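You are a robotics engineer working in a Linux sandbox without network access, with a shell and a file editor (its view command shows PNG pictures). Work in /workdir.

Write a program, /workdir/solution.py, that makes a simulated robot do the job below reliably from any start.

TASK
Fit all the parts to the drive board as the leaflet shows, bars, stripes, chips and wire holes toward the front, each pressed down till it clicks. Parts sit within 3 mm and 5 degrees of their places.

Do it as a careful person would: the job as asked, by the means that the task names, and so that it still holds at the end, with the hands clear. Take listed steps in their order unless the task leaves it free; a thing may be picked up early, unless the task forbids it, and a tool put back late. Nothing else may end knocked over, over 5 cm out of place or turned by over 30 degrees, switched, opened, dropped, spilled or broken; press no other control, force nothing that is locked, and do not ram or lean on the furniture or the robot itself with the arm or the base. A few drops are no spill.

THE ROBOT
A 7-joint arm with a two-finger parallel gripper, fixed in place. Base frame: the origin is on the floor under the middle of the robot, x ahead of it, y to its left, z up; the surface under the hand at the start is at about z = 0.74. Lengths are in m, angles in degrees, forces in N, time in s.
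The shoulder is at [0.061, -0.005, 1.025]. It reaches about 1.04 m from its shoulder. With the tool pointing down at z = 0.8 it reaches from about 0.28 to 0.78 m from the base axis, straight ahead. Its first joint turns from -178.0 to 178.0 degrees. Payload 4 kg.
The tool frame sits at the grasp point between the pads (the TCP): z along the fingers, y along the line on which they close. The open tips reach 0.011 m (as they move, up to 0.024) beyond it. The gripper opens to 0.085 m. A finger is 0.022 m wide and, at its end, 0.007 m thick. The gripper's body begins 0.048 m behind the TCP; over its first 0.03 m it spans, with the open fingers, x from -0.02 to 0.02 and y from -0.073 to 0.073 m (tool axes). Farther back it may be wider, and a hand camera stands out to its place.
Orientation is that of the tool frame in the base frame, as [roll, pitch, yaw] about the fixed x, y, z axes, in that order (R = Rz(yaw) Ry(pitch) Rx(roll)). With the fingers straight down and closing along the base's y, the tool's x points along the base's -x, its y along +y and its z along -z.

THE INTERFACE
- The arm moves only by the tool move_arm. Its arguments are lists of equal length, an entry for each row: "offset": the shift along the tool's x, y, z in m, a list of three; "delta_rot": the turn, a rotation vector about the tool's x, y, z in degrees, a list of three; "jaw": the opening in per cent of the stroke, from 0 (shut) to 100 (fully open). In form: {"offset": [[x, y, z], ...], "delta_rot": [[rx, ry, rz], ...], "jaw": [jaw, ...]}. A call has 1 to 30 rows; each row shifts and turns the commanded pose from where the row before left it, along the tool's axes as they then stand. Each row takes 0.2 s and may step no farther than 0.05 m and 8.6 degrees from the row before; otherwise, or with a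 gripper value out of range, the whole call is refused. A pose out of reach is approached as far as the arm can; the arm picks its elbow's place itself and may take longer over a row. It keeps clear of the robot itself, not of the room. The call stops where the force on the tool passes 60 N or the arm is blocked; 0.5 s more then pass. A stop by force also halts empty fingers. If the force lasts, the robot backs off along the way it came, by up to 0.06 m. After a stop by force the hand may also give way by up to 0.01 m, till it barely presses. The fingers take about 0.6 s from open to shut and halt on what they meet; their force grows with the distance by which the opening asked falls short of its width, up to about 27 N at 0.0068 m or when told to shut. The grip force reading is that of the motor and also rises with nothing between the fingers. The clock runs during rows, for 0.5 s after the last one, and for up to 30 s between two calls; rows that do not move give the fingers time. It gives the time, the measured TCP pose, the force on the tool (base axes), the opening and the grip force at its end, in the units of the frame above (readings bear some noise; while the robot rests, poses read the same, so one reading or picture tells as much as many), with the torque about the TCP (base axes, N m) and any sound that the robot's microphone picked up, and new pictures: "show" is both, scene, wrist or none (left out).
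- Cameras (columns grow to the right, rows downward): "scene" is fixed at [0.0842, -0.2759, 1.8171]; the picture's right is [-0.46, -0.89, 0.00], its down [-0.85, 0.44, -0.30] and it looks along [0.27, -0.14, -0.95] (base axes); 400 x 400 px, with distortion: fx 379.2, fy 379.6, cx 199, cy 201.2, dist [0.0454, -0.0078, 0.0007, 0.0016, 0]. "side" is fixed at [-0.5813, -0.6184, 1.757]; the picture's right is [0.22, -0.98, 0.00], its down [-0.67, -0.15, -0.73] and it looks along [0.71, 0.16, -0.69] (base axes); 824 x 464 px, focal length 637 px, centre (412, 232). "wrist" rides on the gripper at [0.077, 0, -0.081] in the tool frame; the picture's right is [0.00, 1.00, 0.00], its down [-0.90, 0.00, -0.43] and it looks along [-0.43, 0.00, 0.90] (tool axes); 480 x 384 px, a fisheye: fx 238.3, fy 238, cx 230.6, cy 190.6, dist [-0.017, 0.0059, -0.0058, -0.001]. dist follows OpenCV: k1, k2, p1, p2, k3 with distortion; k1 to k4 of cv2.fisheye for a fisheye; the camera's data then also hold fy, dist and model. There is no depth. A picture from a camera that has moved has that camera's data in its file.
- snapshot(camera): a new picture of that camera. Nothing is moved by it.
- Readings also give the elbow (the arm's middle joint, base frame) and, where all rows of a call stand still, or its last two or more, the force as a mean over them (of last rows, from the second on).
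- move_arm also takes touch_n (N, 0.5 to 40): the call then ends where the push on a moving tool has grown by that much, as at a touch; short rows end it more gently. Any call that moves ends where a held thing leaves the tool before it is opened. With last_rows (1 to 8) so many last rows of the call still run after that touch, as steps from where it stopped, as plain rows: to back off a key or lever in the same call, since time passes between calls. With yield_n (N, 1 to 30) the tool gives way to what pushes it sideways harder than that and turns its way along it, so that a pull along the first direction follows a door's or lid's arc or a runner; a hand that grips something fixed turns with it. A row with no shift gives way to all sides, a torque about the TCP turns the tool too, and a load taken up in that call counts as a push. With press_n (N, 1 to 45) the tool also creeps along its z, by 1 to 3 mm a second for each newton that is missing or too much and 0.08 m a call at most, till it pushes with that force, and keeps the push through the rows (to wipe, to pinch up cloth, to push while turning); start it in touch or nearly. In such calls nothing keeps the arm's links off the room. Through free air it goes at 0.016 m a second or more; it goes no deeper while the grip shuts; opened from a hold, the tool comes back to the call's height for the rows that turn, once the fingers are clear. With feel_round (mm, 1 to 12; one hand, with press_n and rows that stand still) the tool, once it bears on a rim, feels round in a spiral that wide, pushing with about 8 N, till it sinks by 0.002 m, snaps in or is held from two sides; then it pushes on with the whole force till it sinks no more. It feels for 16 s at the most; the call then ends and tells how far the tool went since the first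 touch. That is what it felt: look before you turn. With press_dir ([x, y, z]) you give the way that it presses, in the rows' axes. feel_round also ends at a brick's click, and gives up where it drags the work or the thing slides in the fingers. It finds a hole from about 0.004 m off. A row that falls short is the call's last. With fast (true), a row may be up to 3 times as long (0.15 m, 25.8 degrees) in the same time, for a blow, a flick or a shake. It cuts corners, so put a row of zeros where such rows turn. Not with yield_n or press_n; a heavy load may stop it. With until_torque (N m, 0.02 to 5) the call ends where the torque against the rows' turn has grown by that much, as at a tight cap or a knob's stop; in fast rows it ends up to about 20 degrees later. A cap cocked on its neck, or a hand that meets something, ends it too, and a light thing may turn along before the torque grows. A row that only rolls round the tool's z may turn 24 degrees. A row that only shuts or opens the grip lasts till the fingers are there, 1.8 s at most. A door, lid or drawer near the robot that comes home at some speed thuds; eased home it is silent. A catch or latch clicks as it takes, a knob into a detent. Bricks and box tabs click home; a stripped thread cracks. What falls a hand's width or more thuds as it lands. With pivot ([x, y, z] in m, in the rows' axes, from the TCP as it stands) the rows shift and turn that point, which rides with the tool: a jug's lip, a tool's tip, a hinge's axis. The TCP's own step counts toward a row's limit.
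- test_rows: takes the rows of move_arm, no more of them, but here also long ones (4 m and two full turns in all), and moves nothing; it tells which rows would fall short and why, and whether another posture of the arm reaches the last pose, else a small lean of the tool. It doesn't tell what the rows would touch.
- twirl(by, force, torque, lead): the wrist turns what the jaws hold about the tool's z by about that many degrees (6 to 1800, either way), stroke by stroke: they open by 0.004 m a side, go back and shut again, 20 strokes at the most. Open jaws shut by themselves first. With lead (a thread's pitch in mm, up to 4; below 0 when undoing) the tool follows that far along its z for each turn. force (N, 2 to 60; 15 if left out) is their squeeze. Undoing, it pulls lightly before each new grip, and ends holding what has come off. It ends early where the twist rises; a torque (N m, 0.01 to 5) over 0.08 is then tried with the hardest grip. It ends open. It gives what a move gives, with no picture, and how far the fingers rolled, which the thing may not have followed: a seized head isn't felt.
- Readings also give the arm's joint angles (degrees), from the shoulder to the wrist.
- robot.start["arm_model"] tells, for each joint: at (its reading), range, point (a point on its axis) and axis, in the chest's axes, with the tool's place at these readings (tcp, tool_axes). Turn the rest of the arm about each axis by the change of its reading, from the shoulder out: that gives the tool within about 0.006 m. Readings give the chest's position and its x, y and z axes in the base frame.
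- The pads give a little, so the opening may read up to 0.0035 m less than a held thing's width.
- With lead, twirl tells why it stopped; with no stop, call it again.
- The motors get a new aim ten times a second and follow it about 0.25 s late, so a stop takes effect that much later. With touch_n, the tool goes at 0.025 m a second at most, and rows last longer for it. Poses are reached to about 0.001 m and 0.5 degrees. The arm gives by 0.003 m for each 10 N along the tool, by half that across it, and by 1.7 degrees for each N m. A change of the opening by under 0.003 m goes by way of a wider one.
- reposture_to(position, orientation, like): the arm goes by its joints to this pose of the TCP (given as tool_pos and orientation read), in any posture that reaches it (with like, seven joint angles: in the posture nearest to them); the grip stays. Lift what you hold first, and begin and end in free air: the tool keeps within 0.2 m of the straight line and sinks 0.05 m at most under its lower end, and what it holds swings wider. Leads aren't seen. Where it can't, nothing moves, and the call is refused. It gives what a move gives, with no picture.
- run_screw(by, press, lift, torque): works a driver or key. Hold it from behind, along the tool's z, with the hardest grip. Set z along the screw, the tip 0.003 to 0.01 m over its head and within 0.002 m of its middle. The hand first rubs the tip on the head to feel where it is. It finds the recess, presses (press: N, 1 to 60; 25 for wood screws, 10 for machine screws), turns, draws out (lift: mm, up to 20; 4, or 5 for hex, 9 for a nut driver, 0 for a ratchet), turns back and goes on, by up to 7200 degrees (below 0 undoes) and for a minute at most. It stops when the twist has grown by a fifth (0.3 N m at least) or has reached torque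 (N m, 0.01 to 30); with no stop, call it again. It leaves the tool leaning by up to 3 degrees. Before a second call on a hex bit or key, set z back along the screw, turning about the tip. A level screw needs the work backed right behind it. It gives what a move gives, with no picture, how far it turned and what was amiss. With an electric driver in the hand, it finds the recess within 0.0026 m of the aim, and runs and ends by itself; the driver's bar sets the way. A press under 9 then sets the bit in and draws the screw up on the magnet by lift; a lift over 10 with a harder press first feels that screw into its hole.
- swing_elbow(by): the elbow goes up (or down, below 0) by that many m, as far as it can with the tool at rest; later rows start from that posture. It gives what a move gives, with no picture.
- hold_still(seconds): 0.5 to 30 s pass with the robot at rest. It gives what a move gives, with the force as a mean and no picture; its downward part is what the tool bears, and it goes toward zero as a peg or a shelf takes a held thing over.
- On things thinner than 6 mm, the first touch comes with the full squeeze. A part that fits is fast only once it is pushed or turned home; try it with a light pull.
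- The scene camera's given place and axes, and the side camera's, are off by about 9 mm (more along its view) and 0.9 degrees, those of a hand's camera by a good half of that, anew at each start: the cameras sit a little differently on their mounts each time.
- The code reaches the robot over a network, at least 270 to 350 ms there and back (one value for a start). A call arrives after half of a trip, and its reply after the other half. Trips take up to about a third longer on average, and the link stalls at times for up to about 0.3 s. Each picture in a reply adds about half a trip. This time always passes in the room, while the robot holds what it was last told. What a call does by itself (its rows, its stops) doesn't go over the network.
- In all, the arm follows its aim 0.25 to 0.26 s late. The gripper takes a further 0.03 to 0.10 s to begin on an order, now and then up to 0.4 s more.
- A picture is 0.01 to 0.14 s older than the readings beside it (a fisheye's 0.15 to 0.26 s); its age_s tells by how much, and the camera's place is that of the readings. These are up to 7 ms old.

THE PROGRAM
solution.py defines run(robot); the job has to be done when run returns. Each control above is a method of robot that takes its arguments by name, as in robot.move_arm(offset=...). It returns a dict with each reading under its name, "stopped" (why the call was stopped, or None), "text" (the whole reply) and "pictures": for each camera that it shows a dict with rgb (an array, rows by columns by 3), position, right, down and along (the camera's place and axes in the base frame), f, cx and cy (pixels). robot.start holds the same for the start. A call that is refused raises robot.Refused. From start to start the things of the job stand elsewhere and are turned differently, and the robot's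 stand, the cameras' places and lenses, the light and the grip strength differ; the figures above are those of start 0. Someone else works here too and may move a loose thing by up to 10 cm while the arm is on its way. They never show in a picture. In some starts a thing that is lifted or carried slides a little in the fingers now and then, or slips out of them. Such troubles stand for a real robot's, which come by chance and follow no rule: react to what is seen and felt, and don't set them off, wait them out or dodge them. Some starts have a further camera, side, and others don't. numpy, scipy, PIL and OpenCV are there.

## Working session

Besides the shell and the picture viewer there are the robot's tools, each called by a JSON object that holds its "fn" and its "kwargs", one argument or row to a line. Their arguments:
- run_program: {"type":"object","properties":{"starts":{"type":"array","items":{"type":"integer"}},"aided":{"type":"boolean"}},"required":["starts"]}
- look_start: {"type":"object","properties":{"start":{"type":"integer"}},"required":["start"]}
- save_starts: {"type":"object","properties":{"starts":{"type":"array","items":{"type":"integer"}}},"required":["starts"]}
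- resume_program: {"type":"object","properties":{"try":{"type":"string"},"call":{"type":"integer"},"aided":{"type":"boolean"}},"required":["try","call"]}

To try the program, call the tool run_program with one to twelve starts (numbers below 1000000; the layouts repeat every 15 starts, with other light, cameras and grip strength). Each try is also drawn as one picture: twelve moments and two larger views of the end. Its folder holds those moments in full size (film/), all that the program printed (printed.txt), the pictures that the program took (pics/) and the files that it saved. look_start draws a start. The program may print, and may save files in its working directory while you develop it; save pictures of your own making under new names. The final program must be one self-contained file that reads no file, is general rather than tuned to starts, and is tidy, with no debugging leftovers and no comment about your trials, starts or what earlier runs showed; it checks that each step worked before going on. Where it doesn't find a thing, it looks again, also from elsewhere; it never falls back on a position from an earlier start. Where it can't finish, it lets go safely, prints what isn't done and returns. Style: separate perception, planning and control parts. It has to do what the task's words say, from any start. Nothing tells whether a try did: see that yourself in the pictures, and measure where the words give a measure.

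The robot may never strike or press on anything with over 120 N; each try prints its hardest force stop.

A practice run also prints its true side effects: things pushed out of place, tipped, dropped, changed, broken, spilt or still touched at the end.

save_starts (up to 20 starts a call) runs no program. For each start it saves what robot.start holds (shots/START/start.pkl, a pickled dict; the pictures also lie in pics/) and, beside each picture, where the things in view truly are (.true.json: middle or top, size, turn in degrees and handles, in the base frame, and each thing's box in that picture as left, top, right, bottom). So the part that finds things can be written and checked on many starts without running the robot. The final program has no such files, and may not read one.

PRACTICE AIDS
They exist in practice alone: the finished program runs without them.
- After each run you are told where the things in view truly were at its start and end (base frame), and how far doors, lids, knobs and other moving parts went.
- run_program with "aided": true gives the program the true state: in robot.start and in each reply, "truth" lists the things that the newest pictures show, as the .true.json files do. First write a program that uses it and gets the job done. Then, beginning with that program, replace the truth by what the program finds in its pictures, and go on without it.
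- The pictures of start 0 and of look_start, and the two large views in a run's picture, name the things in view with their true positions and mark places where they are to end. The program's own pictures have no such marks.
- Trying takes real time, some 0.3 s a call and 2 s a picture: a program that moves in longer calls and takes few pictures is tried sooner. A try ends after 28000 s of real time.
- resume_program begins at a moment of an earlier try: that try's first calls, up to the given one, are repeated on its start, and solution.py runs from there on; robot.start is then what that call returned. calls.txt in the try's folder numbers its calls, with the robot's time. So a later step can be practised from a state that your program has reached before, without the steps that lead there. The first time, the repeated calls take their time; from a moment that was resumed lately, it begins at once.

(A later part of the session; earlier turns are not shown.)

View /workdir/v/0_scene.png

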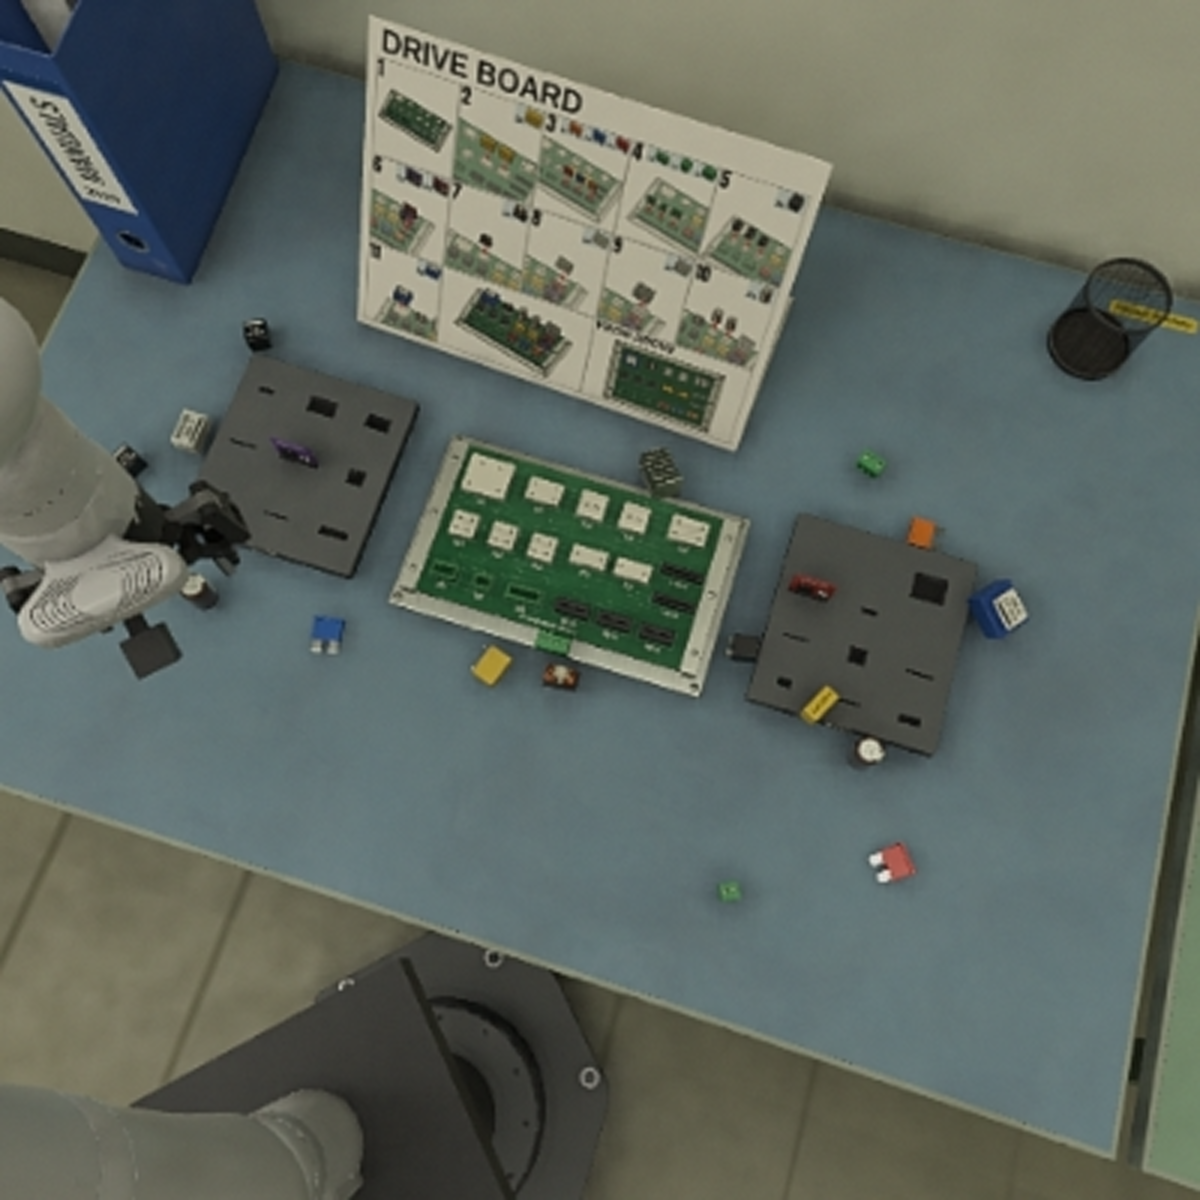

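View /workdir/v/0_side.png

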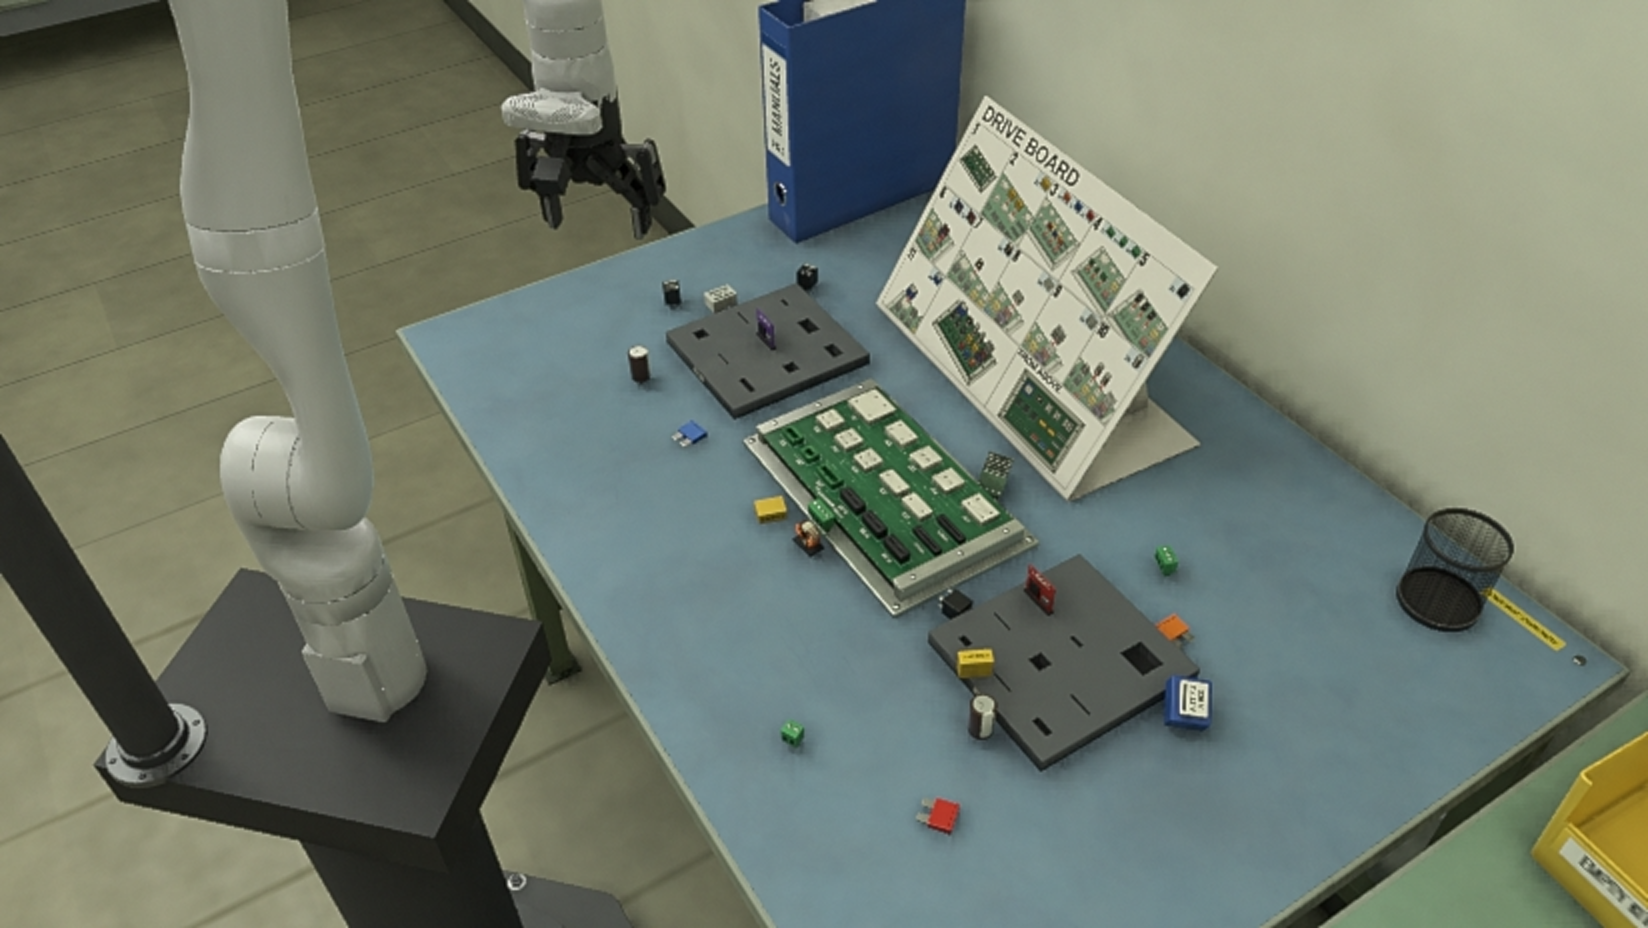

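View /workdir/v/allscene.png

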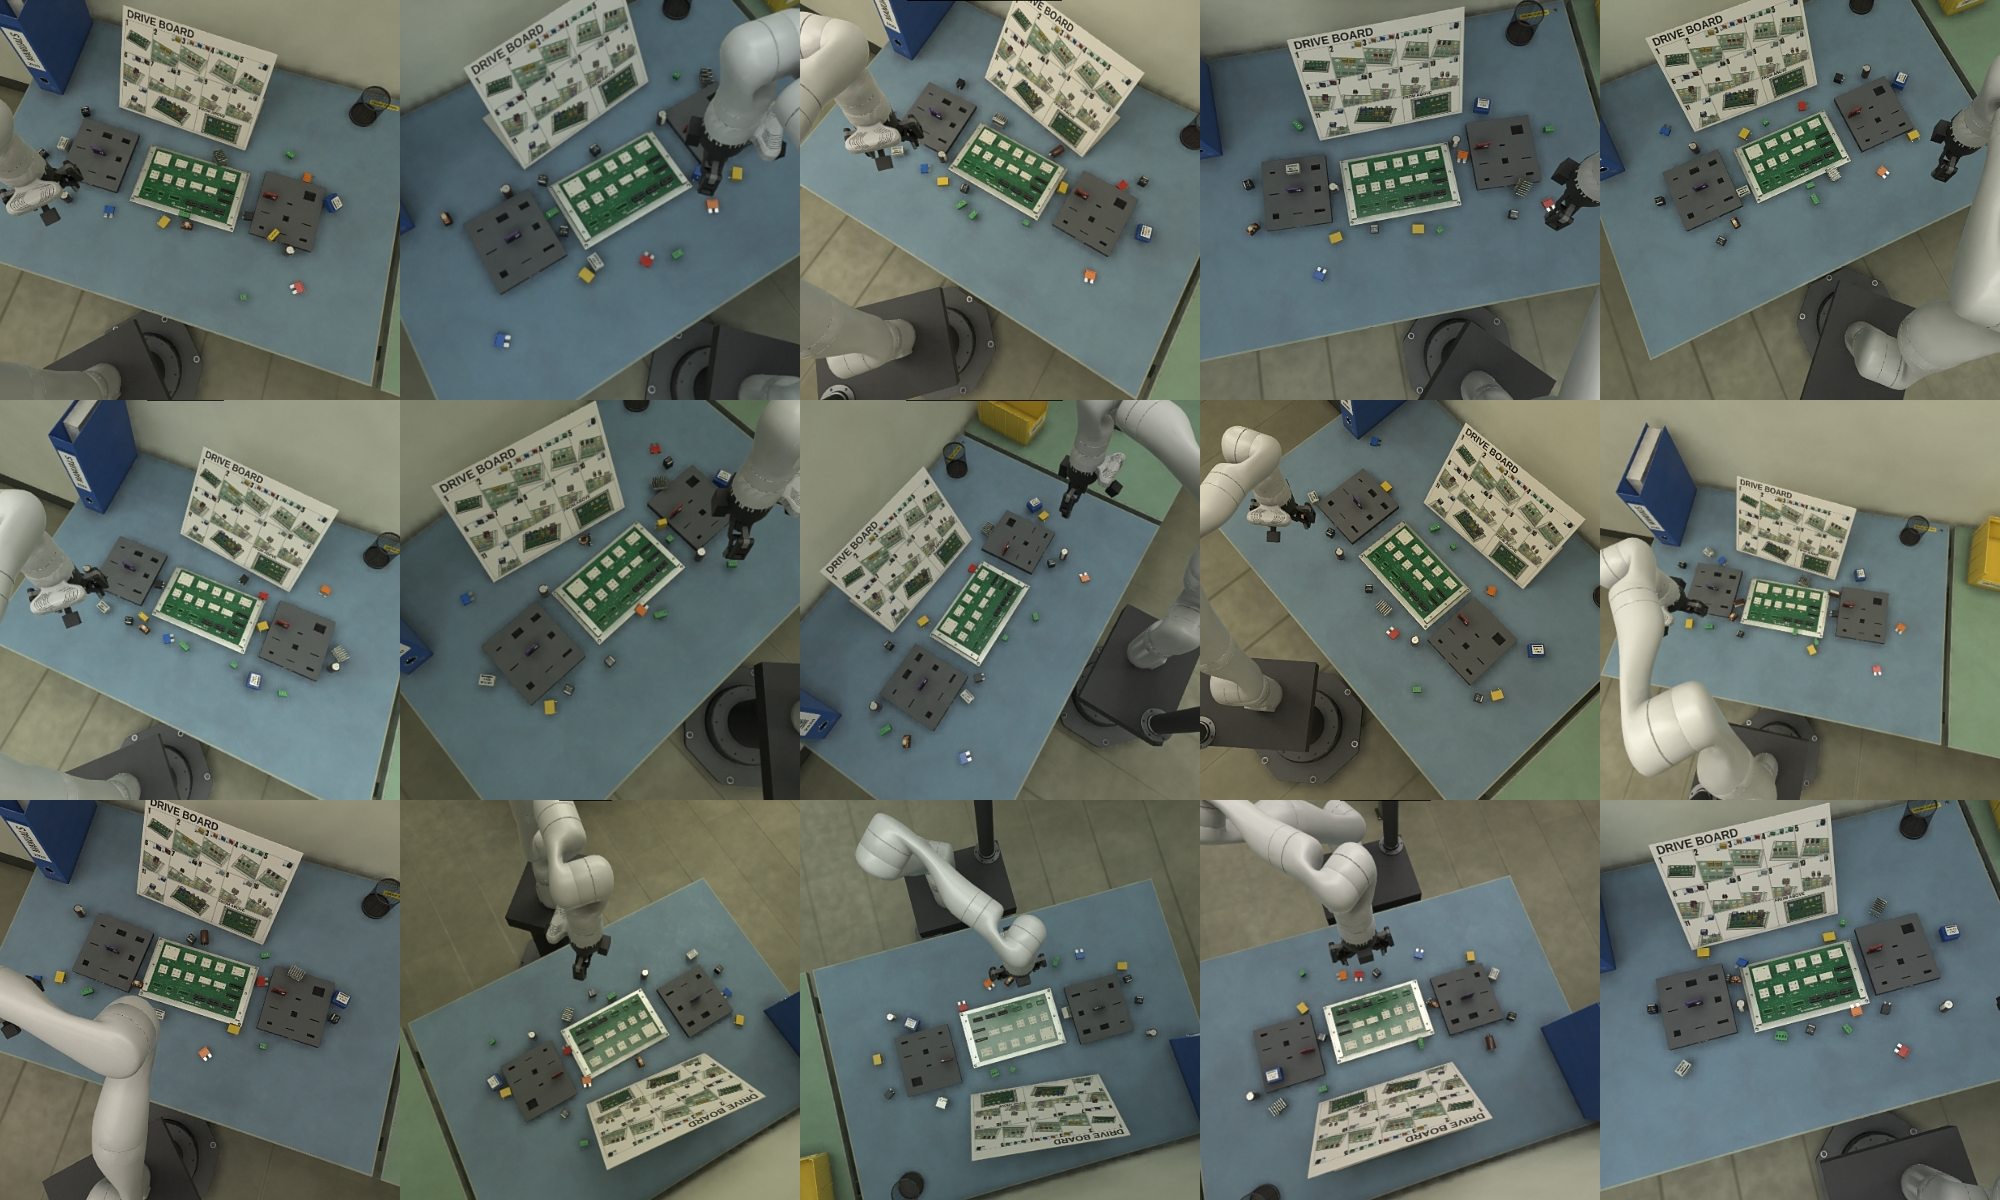

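```bash
cd /workdir; python3 -c "
import json,pickle
for s in range(15):
    T={}
    for c in ['scene','side','wrist']:
        try: d=json.load(open(f'shots/{s}/pics/000_{c}.true.json'))
        except Exception as e: print('no',c); continue
        for t in d['things']: T[(t['name'],tuple(t['centre']))]=t
    d=pickle.load(open(f'shots/{s}/start.pkl','rb'))
    print('---',s,len(T),d['tool_pos'],d['orientation'],d['joint angles'],d['chest position'],list(d['pictures']))
    for t in T.values(): print('   ',t['name'],t['centre'],t['size'] if s==0 or t['name'] not in seen else '',t['yaw'],t['tilt'],t['foot_top_z'],{k:v for k,v in t.items() if k not in ('name','centre','size','yaw','tilt','foot_top_z','box')} or '')
    seen=set(t['name'] for t in T.values())|(seen if s else set())
"
```

```text
--- 0 16 [0.4429, -0.1299, 1.0461] [-180.0, 0.0, 180.0] [6.2, 14.6, 32.7, 91.5, -8.1, 76.3, -152.4] [0.0, -0.0, 1.0247] ['scene', 'wrist', 'side']
    film capacitor [0.183, -0.572, 0.766] [0.032, 0.015, 0.031] -72.0 0 [0.751, 0.782] 
    film capacitor [0.365, -0.319, 0.747] [0.032, 0.015, 0.031] -63.0 90 [0.74, 0.755] 
    red fuse [0.03, -0.562, 0.744] [0.029, 0.009, 0.033] -8.0 88 [0.739, 0.749] 
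    blue fuse [0.465, -0.193, 0.744] [0.029, 0.009, 0.033] 56.0 88 [0.739, 0.749] 
    orange fuse [0.285, -0.762, 0.744] [0.029, 0.009, 0.033] 136.0 88 [0.739, 0.749] 
    three-way connector [0.372, -0.748, 0.752] [0.025, 0.015, 0.025] -157.0 0 [0.74, 0.765] 
    two-way connector [0.077, -0.417, 0.752] [0.017, 0.015, 0.025] -108.0 0 [0.74, 0.765] 
    four-way connector [0.351, -0.381, 0.76] [0.032, 0.015, 0.025] -135.0 0 [0.748, 0.773] 
    cube relay [0.713, -0.093, 0.756] [0.022, 0.022, 0.031] 113.0 0 [0.74, 0.771] 
    cube relay [0.268, -0.54, 0.751] [0.022, 0.022, 0.031] -34.0 90 [0.74, 0.762] 
    cube relay [0.786, -0.26, 0.756] [0.022, 0.022, 0.031] 73.0 0 [0.74, 0.771] 
    red card [0.283, -0.623, 0.774] [0.04, 0.007, 0.047] -135.0 0 [0.751, 0.798] 
    purple card [0.638, -0.243, 0.774] [0.04, 0.007, 0.047] -135.0 0 [0.751, 0.798] 
    ring inductor [0.321, -0.373, 0.759] [0.032, 0.02, 0.039] 50.0 0 [0.74, 0.779] 
    power module [0.718, -0.159, 0.753] [0.036, 0.024, 0.025] -44.0 0 [0.74, 0.765] 
    round capacitor [0.552, -0.104, 0.764] [0.025, 0.025, 0.047] 15.0 0 [0.74, 0.787] 
--- 1 16 [0.3033, -0.3456, 1.0845] [180.0, 0.0, 180.0] [-55.0, 15.2, 0.0, 81.5, 0.0, 83.3, -125.0] [-0.0, -0.0, 1.0248] ['scene', 'wrist', 'side']
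    film capacitor [0.181, -0.505, 0.747]  -85.0 90 [0.74, 0.755] 
    film capacitor [0.486, -0.162, 0.747]  -25.0 90 [0.74, 0.755] 
    red fuse [0.354, -0.237, 0.744]  164.0 88 [0.739, 0.749] 
    blue fuse [0.633, 0.021, 0.744]  97.0 88 [0.739, 0.749] 
    orange fuse [0.222, -0.406, 0.744]  19.0 88 [0.739, 0.749] 
    three-way connector [0.288, -0.262, 0.752]  -136.0 0 [0.74, 0.765] 
    two-way connector [0.379, -0.753, 0.752]  162.0 0 [0.74, 0.765] 
    four-way connector [0.604, -0.289, 0.756]  56.0 21 [0.739, 0.774] 
    cube relay [0.563, -0.253, 0.756]  8.0 0 [0.74, 0.771] 
    cube relay [0.542, -0.481, 0.756]  53.0 0 [0.74, 0.771] 
    cube relay [0.648, -0.369, 0.756]  -179.0 0 [0.74, 0.771] 
    red card [0.316, -0.599, 0.774]  -134.0 0 [0.751, 0.798] 
    purple card [0.674, -0.207, 0.774]  -135.0 0 [0.751, 0.798] 
    ring inductor [0.85, -0.218, 0.759]  -45.0 0 [0.74, 0.779] 
    power module [0.471, -0.199, 0.753]  138.0 0 [0.74, 0.765] 
    round capacitor [0.724, -0.317, 0.764]  122.0 0 [0.74, 0.787] 
--- 2 16 [0.4408, -0.1347, 1.0618] [180.0, 0.0, -180.0] [4.4, 13.9, 31.2, 89.2, -7.3, 78.9, -152.5] [-0.0001, -0.0, 1.0247] ['scene', 'wrist', 'side']
    film capacitor [0.357, -0.548, 0.75]  145.0 68 [0.737, 0.763] 
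    film capacitor [0.467, -0.201, 0.747]  -101.0 90 [0.74, 0.755] 
    red fuse [0.32, -0.726, 0.744]  117.0 88 [0.739, 0.749] 
    blue fuse [0.521, -0.159, 0.744]  172.0 88 [0.739, 0.749] 
    orange fuse [0.09, -0.545, 0.744]  61.0 88 [0.739, 0.749] 
    three-way connector [0.338, -0.267, 0.752]  125.0 0 [0.74, 0.765] 
    two-way connector [0.279, -0.411, 0.752]  -140.0 0 [0.74, 0.765] 
    four-way connector [0.377, -0.24, 0.752]  -69.0 0 [0.74, 0.765] 
    cube relay [0.423, -0.26, 0.756]  142.0 0 [0.74, 0.771] 
    cube relay [0.318, -0.781, 0.756]  45.0 0 [0.74, 0.771] 
    cube relay [0.783, -0.322, 0.751]  49.0 90 [0.74, 0.762] 
    red card [0.319, -0.588, 0.774]  -135.0 0 [0.751, 0.798] 
    purple card [0.681, -0.224, 0.774]  -133.0 0 [0.751, 0.798] 
    ring inductor [0.728, -0.079, 0.759]  146.0 0 [0.74, 0.779] 
    power module [0.592, -0.086, 0.753]  -96.0 0 [0.74, 0.765] 
    round capacitor [0.537, -0.216, 0.764]  -43.0 0 [0.74, 0.787] 
--- 3 16 [0.2072, -0.4102, 1.0895] [-180.0, 0.0, -180.0] [-55.3, 17.2, 21.5, 78.7, -6.2, 85.2, -103.6] [0.0001, -0.0001, 1.025] ['scene', 'wrist', 'side']
    film capacitor [0.415, -0.255, 0.747]  34.0 90 [0.74, 0.755] 
    film capacitor [0.588, -0.107, 0.747]  -125.0 90 [0.74, 0.755] 
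    red fuse [0.153, -0.513, 0.744]  61.0 88 [0.739, 0.749] 
    blue fuse [0.564, -0.003, 0.744]  -170.0 88 [0.739, 0.749] 
    orange fuse [0.425, -0.495, 0.744]  -156.0 88 [0.739, 0.749] 
    three-way connector [0.266, -0.697, 0.752]  40.0 0 [0.74, 0.765] 
    two-way connector [0.363, -0.282, 0.752]  -106.0 0 [0.74, 0.765] 
    four-way connector [0.863, -0.303, 0.752]  171.0 0 [0.74, 0.765] 
    cube relay [0.51, -0.183, 0.756]  36.0 0 [0.74, 0.771] 
    cube relay [0.221, -0.429, 0.756]  23.0 0 [0.74, 0.771] 
    cube relay [0.869, -0.087, 0.756]  147.0 0 [0.74, 0.771] 
    red card [0.394, -0.542, 0.774]  -138.0 0 [0.751, 0.798] 
    purple card [0.75, -0.146, 0.774]  -138.0 0 [0.751, 0.798] 
    ring inductor [0.783, 0.003, 0.759]  82.0 0 [0.74, 0.779] 
    power module [0.792, -0.192, 0.763]  -138.0 0 [0.751, 0.776] 
    round capacitor [0.667, -0.212, 0.764]  -61.0 0 [0.74, 0.787] 
--- 4 16 [0.062, -0.4555, 1.0318] [180.0, 0.0, -180.0] [-89.9, 21.0, 0.0, 83.1, 0.0, 76.0, -90.1] [0.0002, 0.0, 1.0248] ['scene', 'wrist', 'side']
    film capacitor [0.087, -0.621, 0.747]  -135.0 90 [0.74, 0.755] 
    film capacitor [0.583, -0.452, 0.747]  -99.0 90 [0.74, 0.755] 
    red fuse [0.444, -0.607, 0.744]  119.0 88 [0.739, 0.749] 
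    blue fuse [0.823, -0.383, 0.744]  -179.0 88 [0.739, 0.749] 
    orange fuse [0.141, -0.48, 0.744]  -111.0 88 [0.739, 0.749] 
    three-way connector [0.336, -0.362, 0.752]  -135.0 0 [0.74, 0.765] 
    two-way connector [0.535, -0.507, 0.752]  58.0 0 [0.74, 0.765] 
    four-way connector [0.31, -0.327, 0.752]  -42.0 0 [0.74, 0.765] 
    cube relay [0.523, -0.117, 0.756]  -9.0 0 [0.74, 0.771] 
    cube relay [0.367, -0.731, 0.751]  87.0 90 [0.74, 0.762] 
    cube relay [0.738, -0.166, 0.756]  -142.0 0 [0.74, 0.771] 
    red card [0.283, -0.623, 0.774]  -135.0 0 [0.751, 0.798] 
    purple card [0.638, -0.243, 0.774]  -135.0 0 [0.751, 0.798] 
    ring inductor [0.506, -0.181, 0.759]  -40.0 0 [0.74, 0.779] 
    power module [0.519, -0.277, 0.753]  -135.0 0 [0.74, 0.765] 
    round capacitor [0.706, -0.351, 0.764]  90.0 0 [0.74, 0.787] 
--- 5 16 [0.4682, -0.0938, 1.0823] [-180.0, 0.0, -180.0] [9.6, 15.5, 30.9, 83.4, -7.9, 83.3, -158.8] [-0.0, 0.0002, 1.0247] ['scene', 'wrist', 'side']
    film capacitor [0.336, -0.533, 0.751]  88.0 82 [0.739, 0.763] 
    film capacitor [0.5, -0.199, 0.755]  31.0 180 [0.74, 0.771] 
    red fuse [0.427, -0.578, 0.747]  51.0 100 [0.74, 0.755] 
    blue fuse [0.409, -0.249, 0.744]  170.0 88 [0.739, 0.749] 
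    orange fuse [0.376, -0.774, 0.744]  36.0 88 [0.739, 0.749] 
    three-way connector [0.135, -0.502, 0.752]  -119.0 0 [0.74, 0.765] 
    two-way connector [0.26, -0.403, 0.752]  -146.0 0 [0.74, 0.765] 
    four-way connector [0.366, -0.285, 0.752]  -156.0 0 [0.74, 0.765] 
    cube relay [0.502, -0.153, 0.756]  -119.0 0 [0.74, 0.771] 
    cube relay [0.504, -0.542, 0.751]  -152.0 90 [0.74, 0.762] 
    cube relay [0.588, -0.282, 0.751]  -31.0 90 [0.74, 0.762] 
    red card [0.319, -0.588, 0.774]  -135.0 0 [0.751, 0.798] 
    purple card [0.674, -0.207, 0.774]  -135.0 0 [0.751, 0.798] 
    ring inductor [0.462, -0.189, 0.759]  -150.0 0 [0.74, 0.779] 
    power module [0.576, -0.091, 0.753]  -151.0 0 [0.74, 0.765] 
    round capacitor [0.71, -0.081, 0.764]  137.0 0 [0.74, 0.787] 
--- 6 16 [0.3355, -0.3145, 1.0804] [180.0, 0.0, 180.0] [-49.1, 14.7, -0.2, 83.0, 0.1, 82.3, -131.1] [-0.0001, -0.0, 1.0248] ['scene', 'wrist', 'side']
    film capacitor [0.42, -0.495, 0.756]  107.0 90 [0.74, 0.772] 
    film capacitor [0.683, 0.006, 0.747]  99.0 90 [0.74, 0.755] 
    red fuse [0.435, -0.75, 0.744]  -171.0 88 [0.739, 0.749] 
    blue fuse [0.927, -0.264, 0.744]  121.0 88 [0.739, 0.749] 
    orange fuse [0.467, -0.253, 0.751]  146.0 93 [0.74, 0.761] 
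    three-way connector [0.229, -0.385, 0.752]  1.0 0 [0.74, 0.765] 
    two-way connector [0.394, -0.45, 0.752]  45.0 0 [0.74, 0.765] 
    four-way connector [0.42, -0.237, 0.752]  -163.0 0 [0.74, 0.765] 
    cube relay [0.545, -0.11, 0.756]  -44.0 0 [0.74, 0.771] 
    cube relay [0.399, -0.69, 0.756]  -145.0 0 [0.74, 0.771] 
    cube relay [0.643, -0.036, 0.756]  158.0 0 [0.74, 0.771] 
    red card [0.379, -0.526, 0.774]  -135.0 0 [0.751, 0.798] 
    purple card [0.739, -0.128, 0.774]  -135.0 0 [0.751, 0.798] 
    ring inductor [0.624, -0.444, 0.749]  -88.0 98 [0.736, 0.761] 
    power module [0.844, -0.051, 0.753]  -4.0 0 [0.74, 0.765] 
    round capacitor [0.723, -0.284, 0.764]  -60.0 0 [0.74, 0.787] 
--- 7 16 [0.4336, -0.1531, 1.0614] [180.0, 0.0, 180.0] [-3.8, 13.4, 24.1, 89.2, -5.5, 78.6, -151.5] [0.0, -0.0, 1.0248] ['scene', 'wrist', 'side']
    film capacitor [0.556, -0.28, 0.747]  75.0 90 [0.74, 0.755] 
    film capacitor [0.692, 0.269, 0.747]  -110.0 90 [0.74, 0.755] 
    red fuse [0.659, 0.027, 0.747]  90.0 101 [0.74, 0.755] 
    blue fuse [0.361, 0.53, 0.744]  139.0 88 [0.739, 0.749] 
    orange fuse [0.325, -0.141, 0.744]  -133.0 88 [0.739, 0.749] 
    three-way connector [0.395, 0.071, 0.752]  -40.0 0 [0.74, 0.765] 
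    two-way connector [0.44, 0.181, 0.752]  89.0 0 [0.74, 0.765] 
    four-way connector [0.592, 0.587, 0.752]  62.0 0 [0.74, 0.765] 
    cube relay [0.444, 0.325, 0.751]  138.0 90 [0.74, 0.762] 
    cube relay [0.443, -0.123, 0.756]  -134.0 0 [0.74, 0.771] 
    cube relay [0.735, 0.389, 0.756]  85.0 0 [0.74, 0.771] 
    red card [0.599, -0.084, 0.774]  -88.0 0 [0.751, 0.798] 
    purple card [0.573, 0.43, 0.774]  -90.0 0 [0.751, 0.798] 
    ring inductor [0.523, 0.58, 0.759]  -58.0 0 [0.74, 0.779] 
    power module [0.444, 0.39, 0.753]  -12.0 0 [0.74, 0.765] 
    round capacitor [0.652, 0.551, 0.764]  51.0 0 [0.74, 0.787] 
--- 8 16 [0.4529, -0.08, 1.0663] [180.0, 0.0, 180.0] [5.8, 12.8, 22.3, 88.9, -4.9, 79.3, -163.0] [0.0001, -0.0001, 1.0247] ['scene', 'wrist', 'side']
    film capacitor [0.107, -0.659, 0.747]  -70.0 90 [0.74, 0.755] 
    film capacitor [0.75, -0.296, 0.747]  -134.0 90 [0.74, 0.755] 
    red fuse [0.266, -0.349, 0.744]  -40.0 88 [0.739, 0.749] 
    blue fuse [0.915, -0.245, 0.744]  170.0 88 [0.739, 0.749] 
    orange fuse [0.419, -0.637, 0.744]  -19.0 88 [0.739, 0.749] 
    three-way connector [0.102, -0.431, 0.752]  97.0 0 [0.74, 0.765] 
    two-way connector [0.55, -0.518, 0.752]  -145.0 0 [0.74, 0.765] 
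    four-way connector [0.609, -0.458, 0.752]  114.0 0 [0.74, 0.765] 
    cube relay [0.568, -0.132, 0.756]  -116.0 0 [0.74, 0.771] 
    cube relay [0.09, -0.607, 0.756]  -17.0 0 [0.74, 0.771] 
    cube relay [0.394, -0.268, 0.756]  93.0 0 [0.74, 0.771] 
    red card [0.313, -0.555, 0.774]  -134.0 0 [0.751, 0.798] 
    purple card [0.674, -0.207, 0.774]  -135.0 0 [0.751, 0.798] 
    ring inductor [0.622, -0.036, 0.759]  -133.0 0 [0.74, 0.779] 
    power module [0.687, -0.064, 0.753]  29.0 0 [0.74, 0.765] 
    round capacitor [0.496, -0.17, 0.764]  108.0 0 [0.74, 0.787] 
--- 9 16 [0.4632, 0.2844, 1.031] [180.0, 0.0, -180.0] [27.5, 26.8, -12.3, 75.0, 5.6, 78.7, 140.4] [-0.0002, 0.0, 1.0249] ['scene', 'wrist', 'side']
    film capacitor [0.466, -0.088, 0.747]  37.0 90 [0.74, 0.755] 
    film capacitor [0.474, 0.386, 0.747]  10.0 90 [0.74, 0.755] 
    red fuse [0.436, -0.327, 0.744]  108.0 88 [0.739, 0.749] 
    blue fuse [0.751, 0.33, 0.744]  145.0 88 [0.739, 0.749] 
    orange fuse [0.605, -0.396, 0.744]  64.0 88 [0.739, 0.749] 
    three-way connector [0.514, -0.014, 0.76]  -4.0 0 [0.748, 0.773] 
    two-way connector [0.497, -0.097, 0.749]  16.0 90 [0.74, 0.757] 
    four-way connector [0.476, 0.305, 0.752]  -78.0 0 [0.74, 0.765] 
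    cube relay [0.698, 0.477, 0.756]  83.0 0 [0.74, 0.771] 
    cube relay [0.614, -0.144, 0.751]  -173.0 90 [0.74, 0.762] 
    cube relay [0.47, 0.184, 0.756]  169.0 0 [0.74, 0.771] 
    red card [0.648, -0.19, 0.774]  -89.0 0 [0.751, 0.798] 
    purple card [0.623, 0.33, 0.774]  -90.0 0 [0.751, 0.798] 
    ring inductor [0.53, 0.226, 0.759]  -25.0 0 [0.74, 0.779] 
    power module [0.771, 0.392, 0.753]  63.0 0 [0.74, 0.765] 
    round capacitor [0.589, 0.216, 0.758]  -28.0 69 [0.736, 0.78] 
--- 10 16 [0.5357, 0.016, 0.9997] [-180.0, 0.0, -180.0] [-36.8, 48.5, -81.5, 81.6, 47.8, 89.2, 138.7] [-0.0002, 0.0001, 1.0248] ['scene', 'wrist', 'side']
    film capacitor [0.284, -0.423, 0.75]  45.0 66 [0.737, 0.763] 
    film capacitor [0.652, -0.047, 0.747]  142.0 90 [0.74, 0.755] 
    red fuse [0.372, -0.569, 0.744]  154.0 88 [0.739, 0.749] 
    blue fuse [0.681, 0.025, 0.744]  -35.0 88 [0.739, 0.749] 
    orange fuse [0.26, -0.319, 0.744]  99.0 88 [0.739, 0.749] 
    three-way connector [0.436, -0.61, 0.752]  -106.0 0 [0.74, 0.765] 
    two-way connector [0.205, -0.472, 0.752]  51.0 0 [0.74, 0.765] 
    four-way connector [0.575, -0.099, 0.752]  -99.0 0 [0.74, 0.765] 
    cube relay [0.58, -0.438, 0.756]  -157.0 0 [0.74, 0.771] 
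    cube relay [0.18, -0.691, 0.756]  120.0 0 [0.74, 0.771] 
    cube relay [0.48, -0.158, 0.756]  -32.0 0 [0.74, 0.771] 
    red card [0.319, -0.588, 0.774]  -135.0 0 [0.751, 0.798] 
    purple card [0.654, -0.215, 0.774]  -138.0 0 [0.751, 0.798] 
    ring inductor [0.527, -0.236, 0.768]  -129.0 6 [0.747, 0.789] 
    power module [0.422, -0.251, 0.753]  45.0 0 [0.74, 0.765] 
    round capacitor [0.809, -0.18, 0.764]  -34.0 0 [0.74, 0.787] 
--- 11 16 [0.3095, -0.3398, 1.082] [180.0, 0.0, -180.0] [-53.9, 15.1, -0.1, 82.1, 0.0, 82.8, -126.2] [0.0001, 0.0001, 1.0249] ['scene', 'wrist', 'side']
    film capacitor [0.143, -0.722, 0.747]  -142.0 90 [0.74, 0.755] 
    film capacitor [0.808, -0.277, 0.747]  94.0 90 [0.74, 0.755] 
    red fuse [0.284, -0.534, 0.749]  48.0 87 [0.739, 0.759] 
    blue fuse [0.753, -0.195, 0.744]  148.0 88 [0.739, 0.749] 
    orange fuse [0.379, -0.616, 0.752]  -155.0 88 [0.747, 0.757] 
    three-way connector [0.423, -0.79, 0.752]  25.0 0 [0.74, 0.765] 
    two-way connector [0.042, -0.58, 0.752]  54.0 0 [0.74, 0.765] 
    four-way connector [0.378, -0.319, 0.752]  -129.0 0 [0.74, 0.765] 
    cube relay [0.709, -0.121, 0.756]  -27.0 0 [0.74, 0.771] 
    cube relay [0.342, -0.727, 0.756]  -23.0 0 [0.74, 0.771] 
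    cube relay [0.311, -0.328, 0.756]  -49.0 0 [0.74, 0.771] 
    red card [0.283, -0.623, 0.774]  -135.0 0 [0.751, 0.798] 
    purple card [0.653, -0.251, 0.774]  -133.0 0 [0.751, 0.798] 
    ring inductor [0.527, -0.507, 0.759]  132.0 0 [0.74, 0.779] 
    power module [0.609, -0.091, 0.753]  -128.0 0 [0.74, 0.765] 
    round capacitor [0.466, -0.214, 0.764]  152.0 0 [0.74, 0.787] 
--- 12 16 [0.4413, 0.1294, 1.0624] [180.0, 0.0, -180.0] [-24.5, 24.0, -63.8, 87.1, 21.6, 82.3, 139.8] [-0.0, -0.0, 1.0247] ['scene', 'wrist', 'side']
    film capacitor [0.54, -0.359, 0.747]  -3.0 90 [0.74, 0.755] 
    film capacitor [0.454, 0.498, 0.747]  72.0 90 [0.74, 0.755] 
    red fuse [0.443, -0.051, 0.744]  90.0 88 [0.739, 0.749] 
    blue fuse [0.379, 0.376, 0.744]  82.0 88 [0.739, 0.749] 
    orange fuse [0.397, 0.055, 0.744]  -63.0 88 [0.739, 0.749] 
    three-way connector [0.683, -0.005, 0.747]  -82.0 90 [0.74, 0.755] 
    two-way connector [0.689, 0.054, 0.752]  -131.0 0 [0.74, 0.765] 
    four-way connector [0.385, 0.289, 0.752]  143.0 0 [0.74, 0.765] 
    cube relay [0.505, 0.499, 0.756]  95.0 0 [0.74, 0.771] 
    cube relay [0.657, -0.348, 0.751]  125.0 90 [0.74, 0.762] 
    cube relay [0.582, 0.512, 0.756]  -116.0 0 [0.74, 0.771] 
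    red card [0.605, -0.144, 0.774]  -90.0 0 [0.751, 0.798] 
    purple card [0.573, 0.38, 0.774]  -90.0 0 [0.751, 0.798] 
    ring inductor [0.406, 0.121, 0.759]  125.0 0 [0.74, 0.779] 
    power module [0.558, 0.273, 0.753]  180.0 51 [0.736, 0.77] 
    round capacitor [0.694, 0.516, 0.764]  -22.0 0 [0.74, 0.787] 
--- 13 16 [0.4572, -0.0496, 1.0387] [180.0, 0.0, 180.0] [120.6, -47.8, 78.5, 94.0, 46.9, 95.8, 138.7] [-0.0, -0.0, 1.0248] ['scene', 'wrist', 'side']
    film capacitor [0.448, -0.275, 0.747]  24.0 90 [0.74, 0.755] 
    film capacitor [0.442, 0.29, 0.747]  -12.0 90 [0.74, 0.755] 
    red fuse [0.396, -0.079, 0.744]  -108.0 88 [0.739, 0.749] 
    blue fuse [0.379, 0.135, 0.744]  60.0 88 [0.739, 0.749] 
    orange fuse [0.379, -0.134, 0.744]  176.0 88 [0.739, 0.749] 
    three-way connector [0.71, -0.276, 0.752]  90.0 0 [0.74, 0.765] 
    two-way connector [0.339, -0.252, 0.752]  114.0 0 [0.74, 0.765] 
    four-way connector [0.667, 0.045, 0.756]  -4.0 21 [0.739, 0.774] 
    cube relay [0.673, 0.342, 0.756]  51.0 0 [0.74, 0.771] 
    cube relay [0.56, -0.24, 0.756]  146.0 0 [0.74, 0.771] 
    cube relay [0.409, -0.021, 0.756]  28.0 0 [0.74, 0.771] 
    red card [0.591, -0.29, 0.774]  -90.0 0 [0.751, 0.798] 
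    purple card [0.573, 0.23, 0.774]  -90.0 0 [0.751, 0.798] 
    ring inductor [0.559, 0.121, 0.755]  37.0 98 [0.736, 0.773] 
    power module [0.525, 0.341, 0.753]  -42.0 0 [0.74, 0.765] 
    round capacitor [0.726, 0.252, 0.752]  86.0 90 [0.735, 0.77] 
--- 14 16 [0.3865, -0.2491, 1.0155] [180.0, 0.0, -180.0] [-23.2, 15.9, 18.8, 94.3, -5.4, 70.8, -136.8] [-0.0, -0.0001, 1.0249] ['scene', 'wrist', 'side']
    film capacitor [0.725, 0.037, 0.747]  88.0 90 [0.74, 0.755] 
    film capacitor [0.762, 0.383, 0.747]  80.0 90 [0.74, 0.755] 
    red fuse [0.373, -0.059, 0.744]  -49.0 88 [0.739, 0.749] 
    blue fuse [0.706, 0.29, 0.751]  51.0 104 [0.74, 0.763] 
    orange fuse [0.507, 0.024, 0.747]  -90.0 100 [0.74, 0.755] 
    three-way connector [0.46, 0.063, 0.752]  24.0 0 [0.74, 0.765] 
    two-way connector [0.75, -0.01, 0.752]  157.0 0 [0.74, 0.765] 
    four-way connector [0.488, 0.232, 0.747]  69.0 90 [0.74, 0.755] 
    cube relay [0.482, 0.155, 0.756]  53.0 0 [0.74, 0.771] 
    cube relay [0.489, -0.053, 0.751]  61.0 90 [0.74, 0.762] 
    cube relay [0.64, 0.54, 0.756]  83.0 0 [0.74, 0.771] 
    red card [0.646, -0.067, 0.774]  -89.0 0 [0.751, 0.798] 
    purple card [0.623, 0.43, 0.774]  -90.0 0 [0.751, 0.798] 
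    ring inductor [0.668, 0.318, 0.755]  71.0 98 [0.736, 0.773] 
    power module [0.469, 0.491, 0.753]  -50.0 0 [0.74, 0.765] 
    round capacitor [0.588, 0.313, 0.764]  -101.0 0 [0.74, 0.787] 
```

{"fn": "look_start", "kwargs": {
  "start": 3
}}

```text
t: 0.0
tool_pos: [0.2072, -0.4102, 1.0895]
orientation: [-180.0, 0.0, -180.0]
force: [-0.3, -0.2, -0.4]
wrist_torque: [0.02, -0.01, -0.01]
grip_width: 0.0852
gripper_force: 0.0
joint angles: [-55.3, 17.2, 21.5, 78.7, -6.2, 85.2, -103.6]
elbow: [0.1263, -0.1082, 1.423]
chest position: [0.0001, -0.0001, 1.025]
chest axes: [[1.0, -0.0002, 0.0], [0.0002, 1.0, 0.0], [0.0, 0.0, 1.0]]
pictures: runs/002_start3/pics/000_scene.png, runs/002_start3/pics/000_wrist.png, runs/002_start3/pics/000_side.png
```

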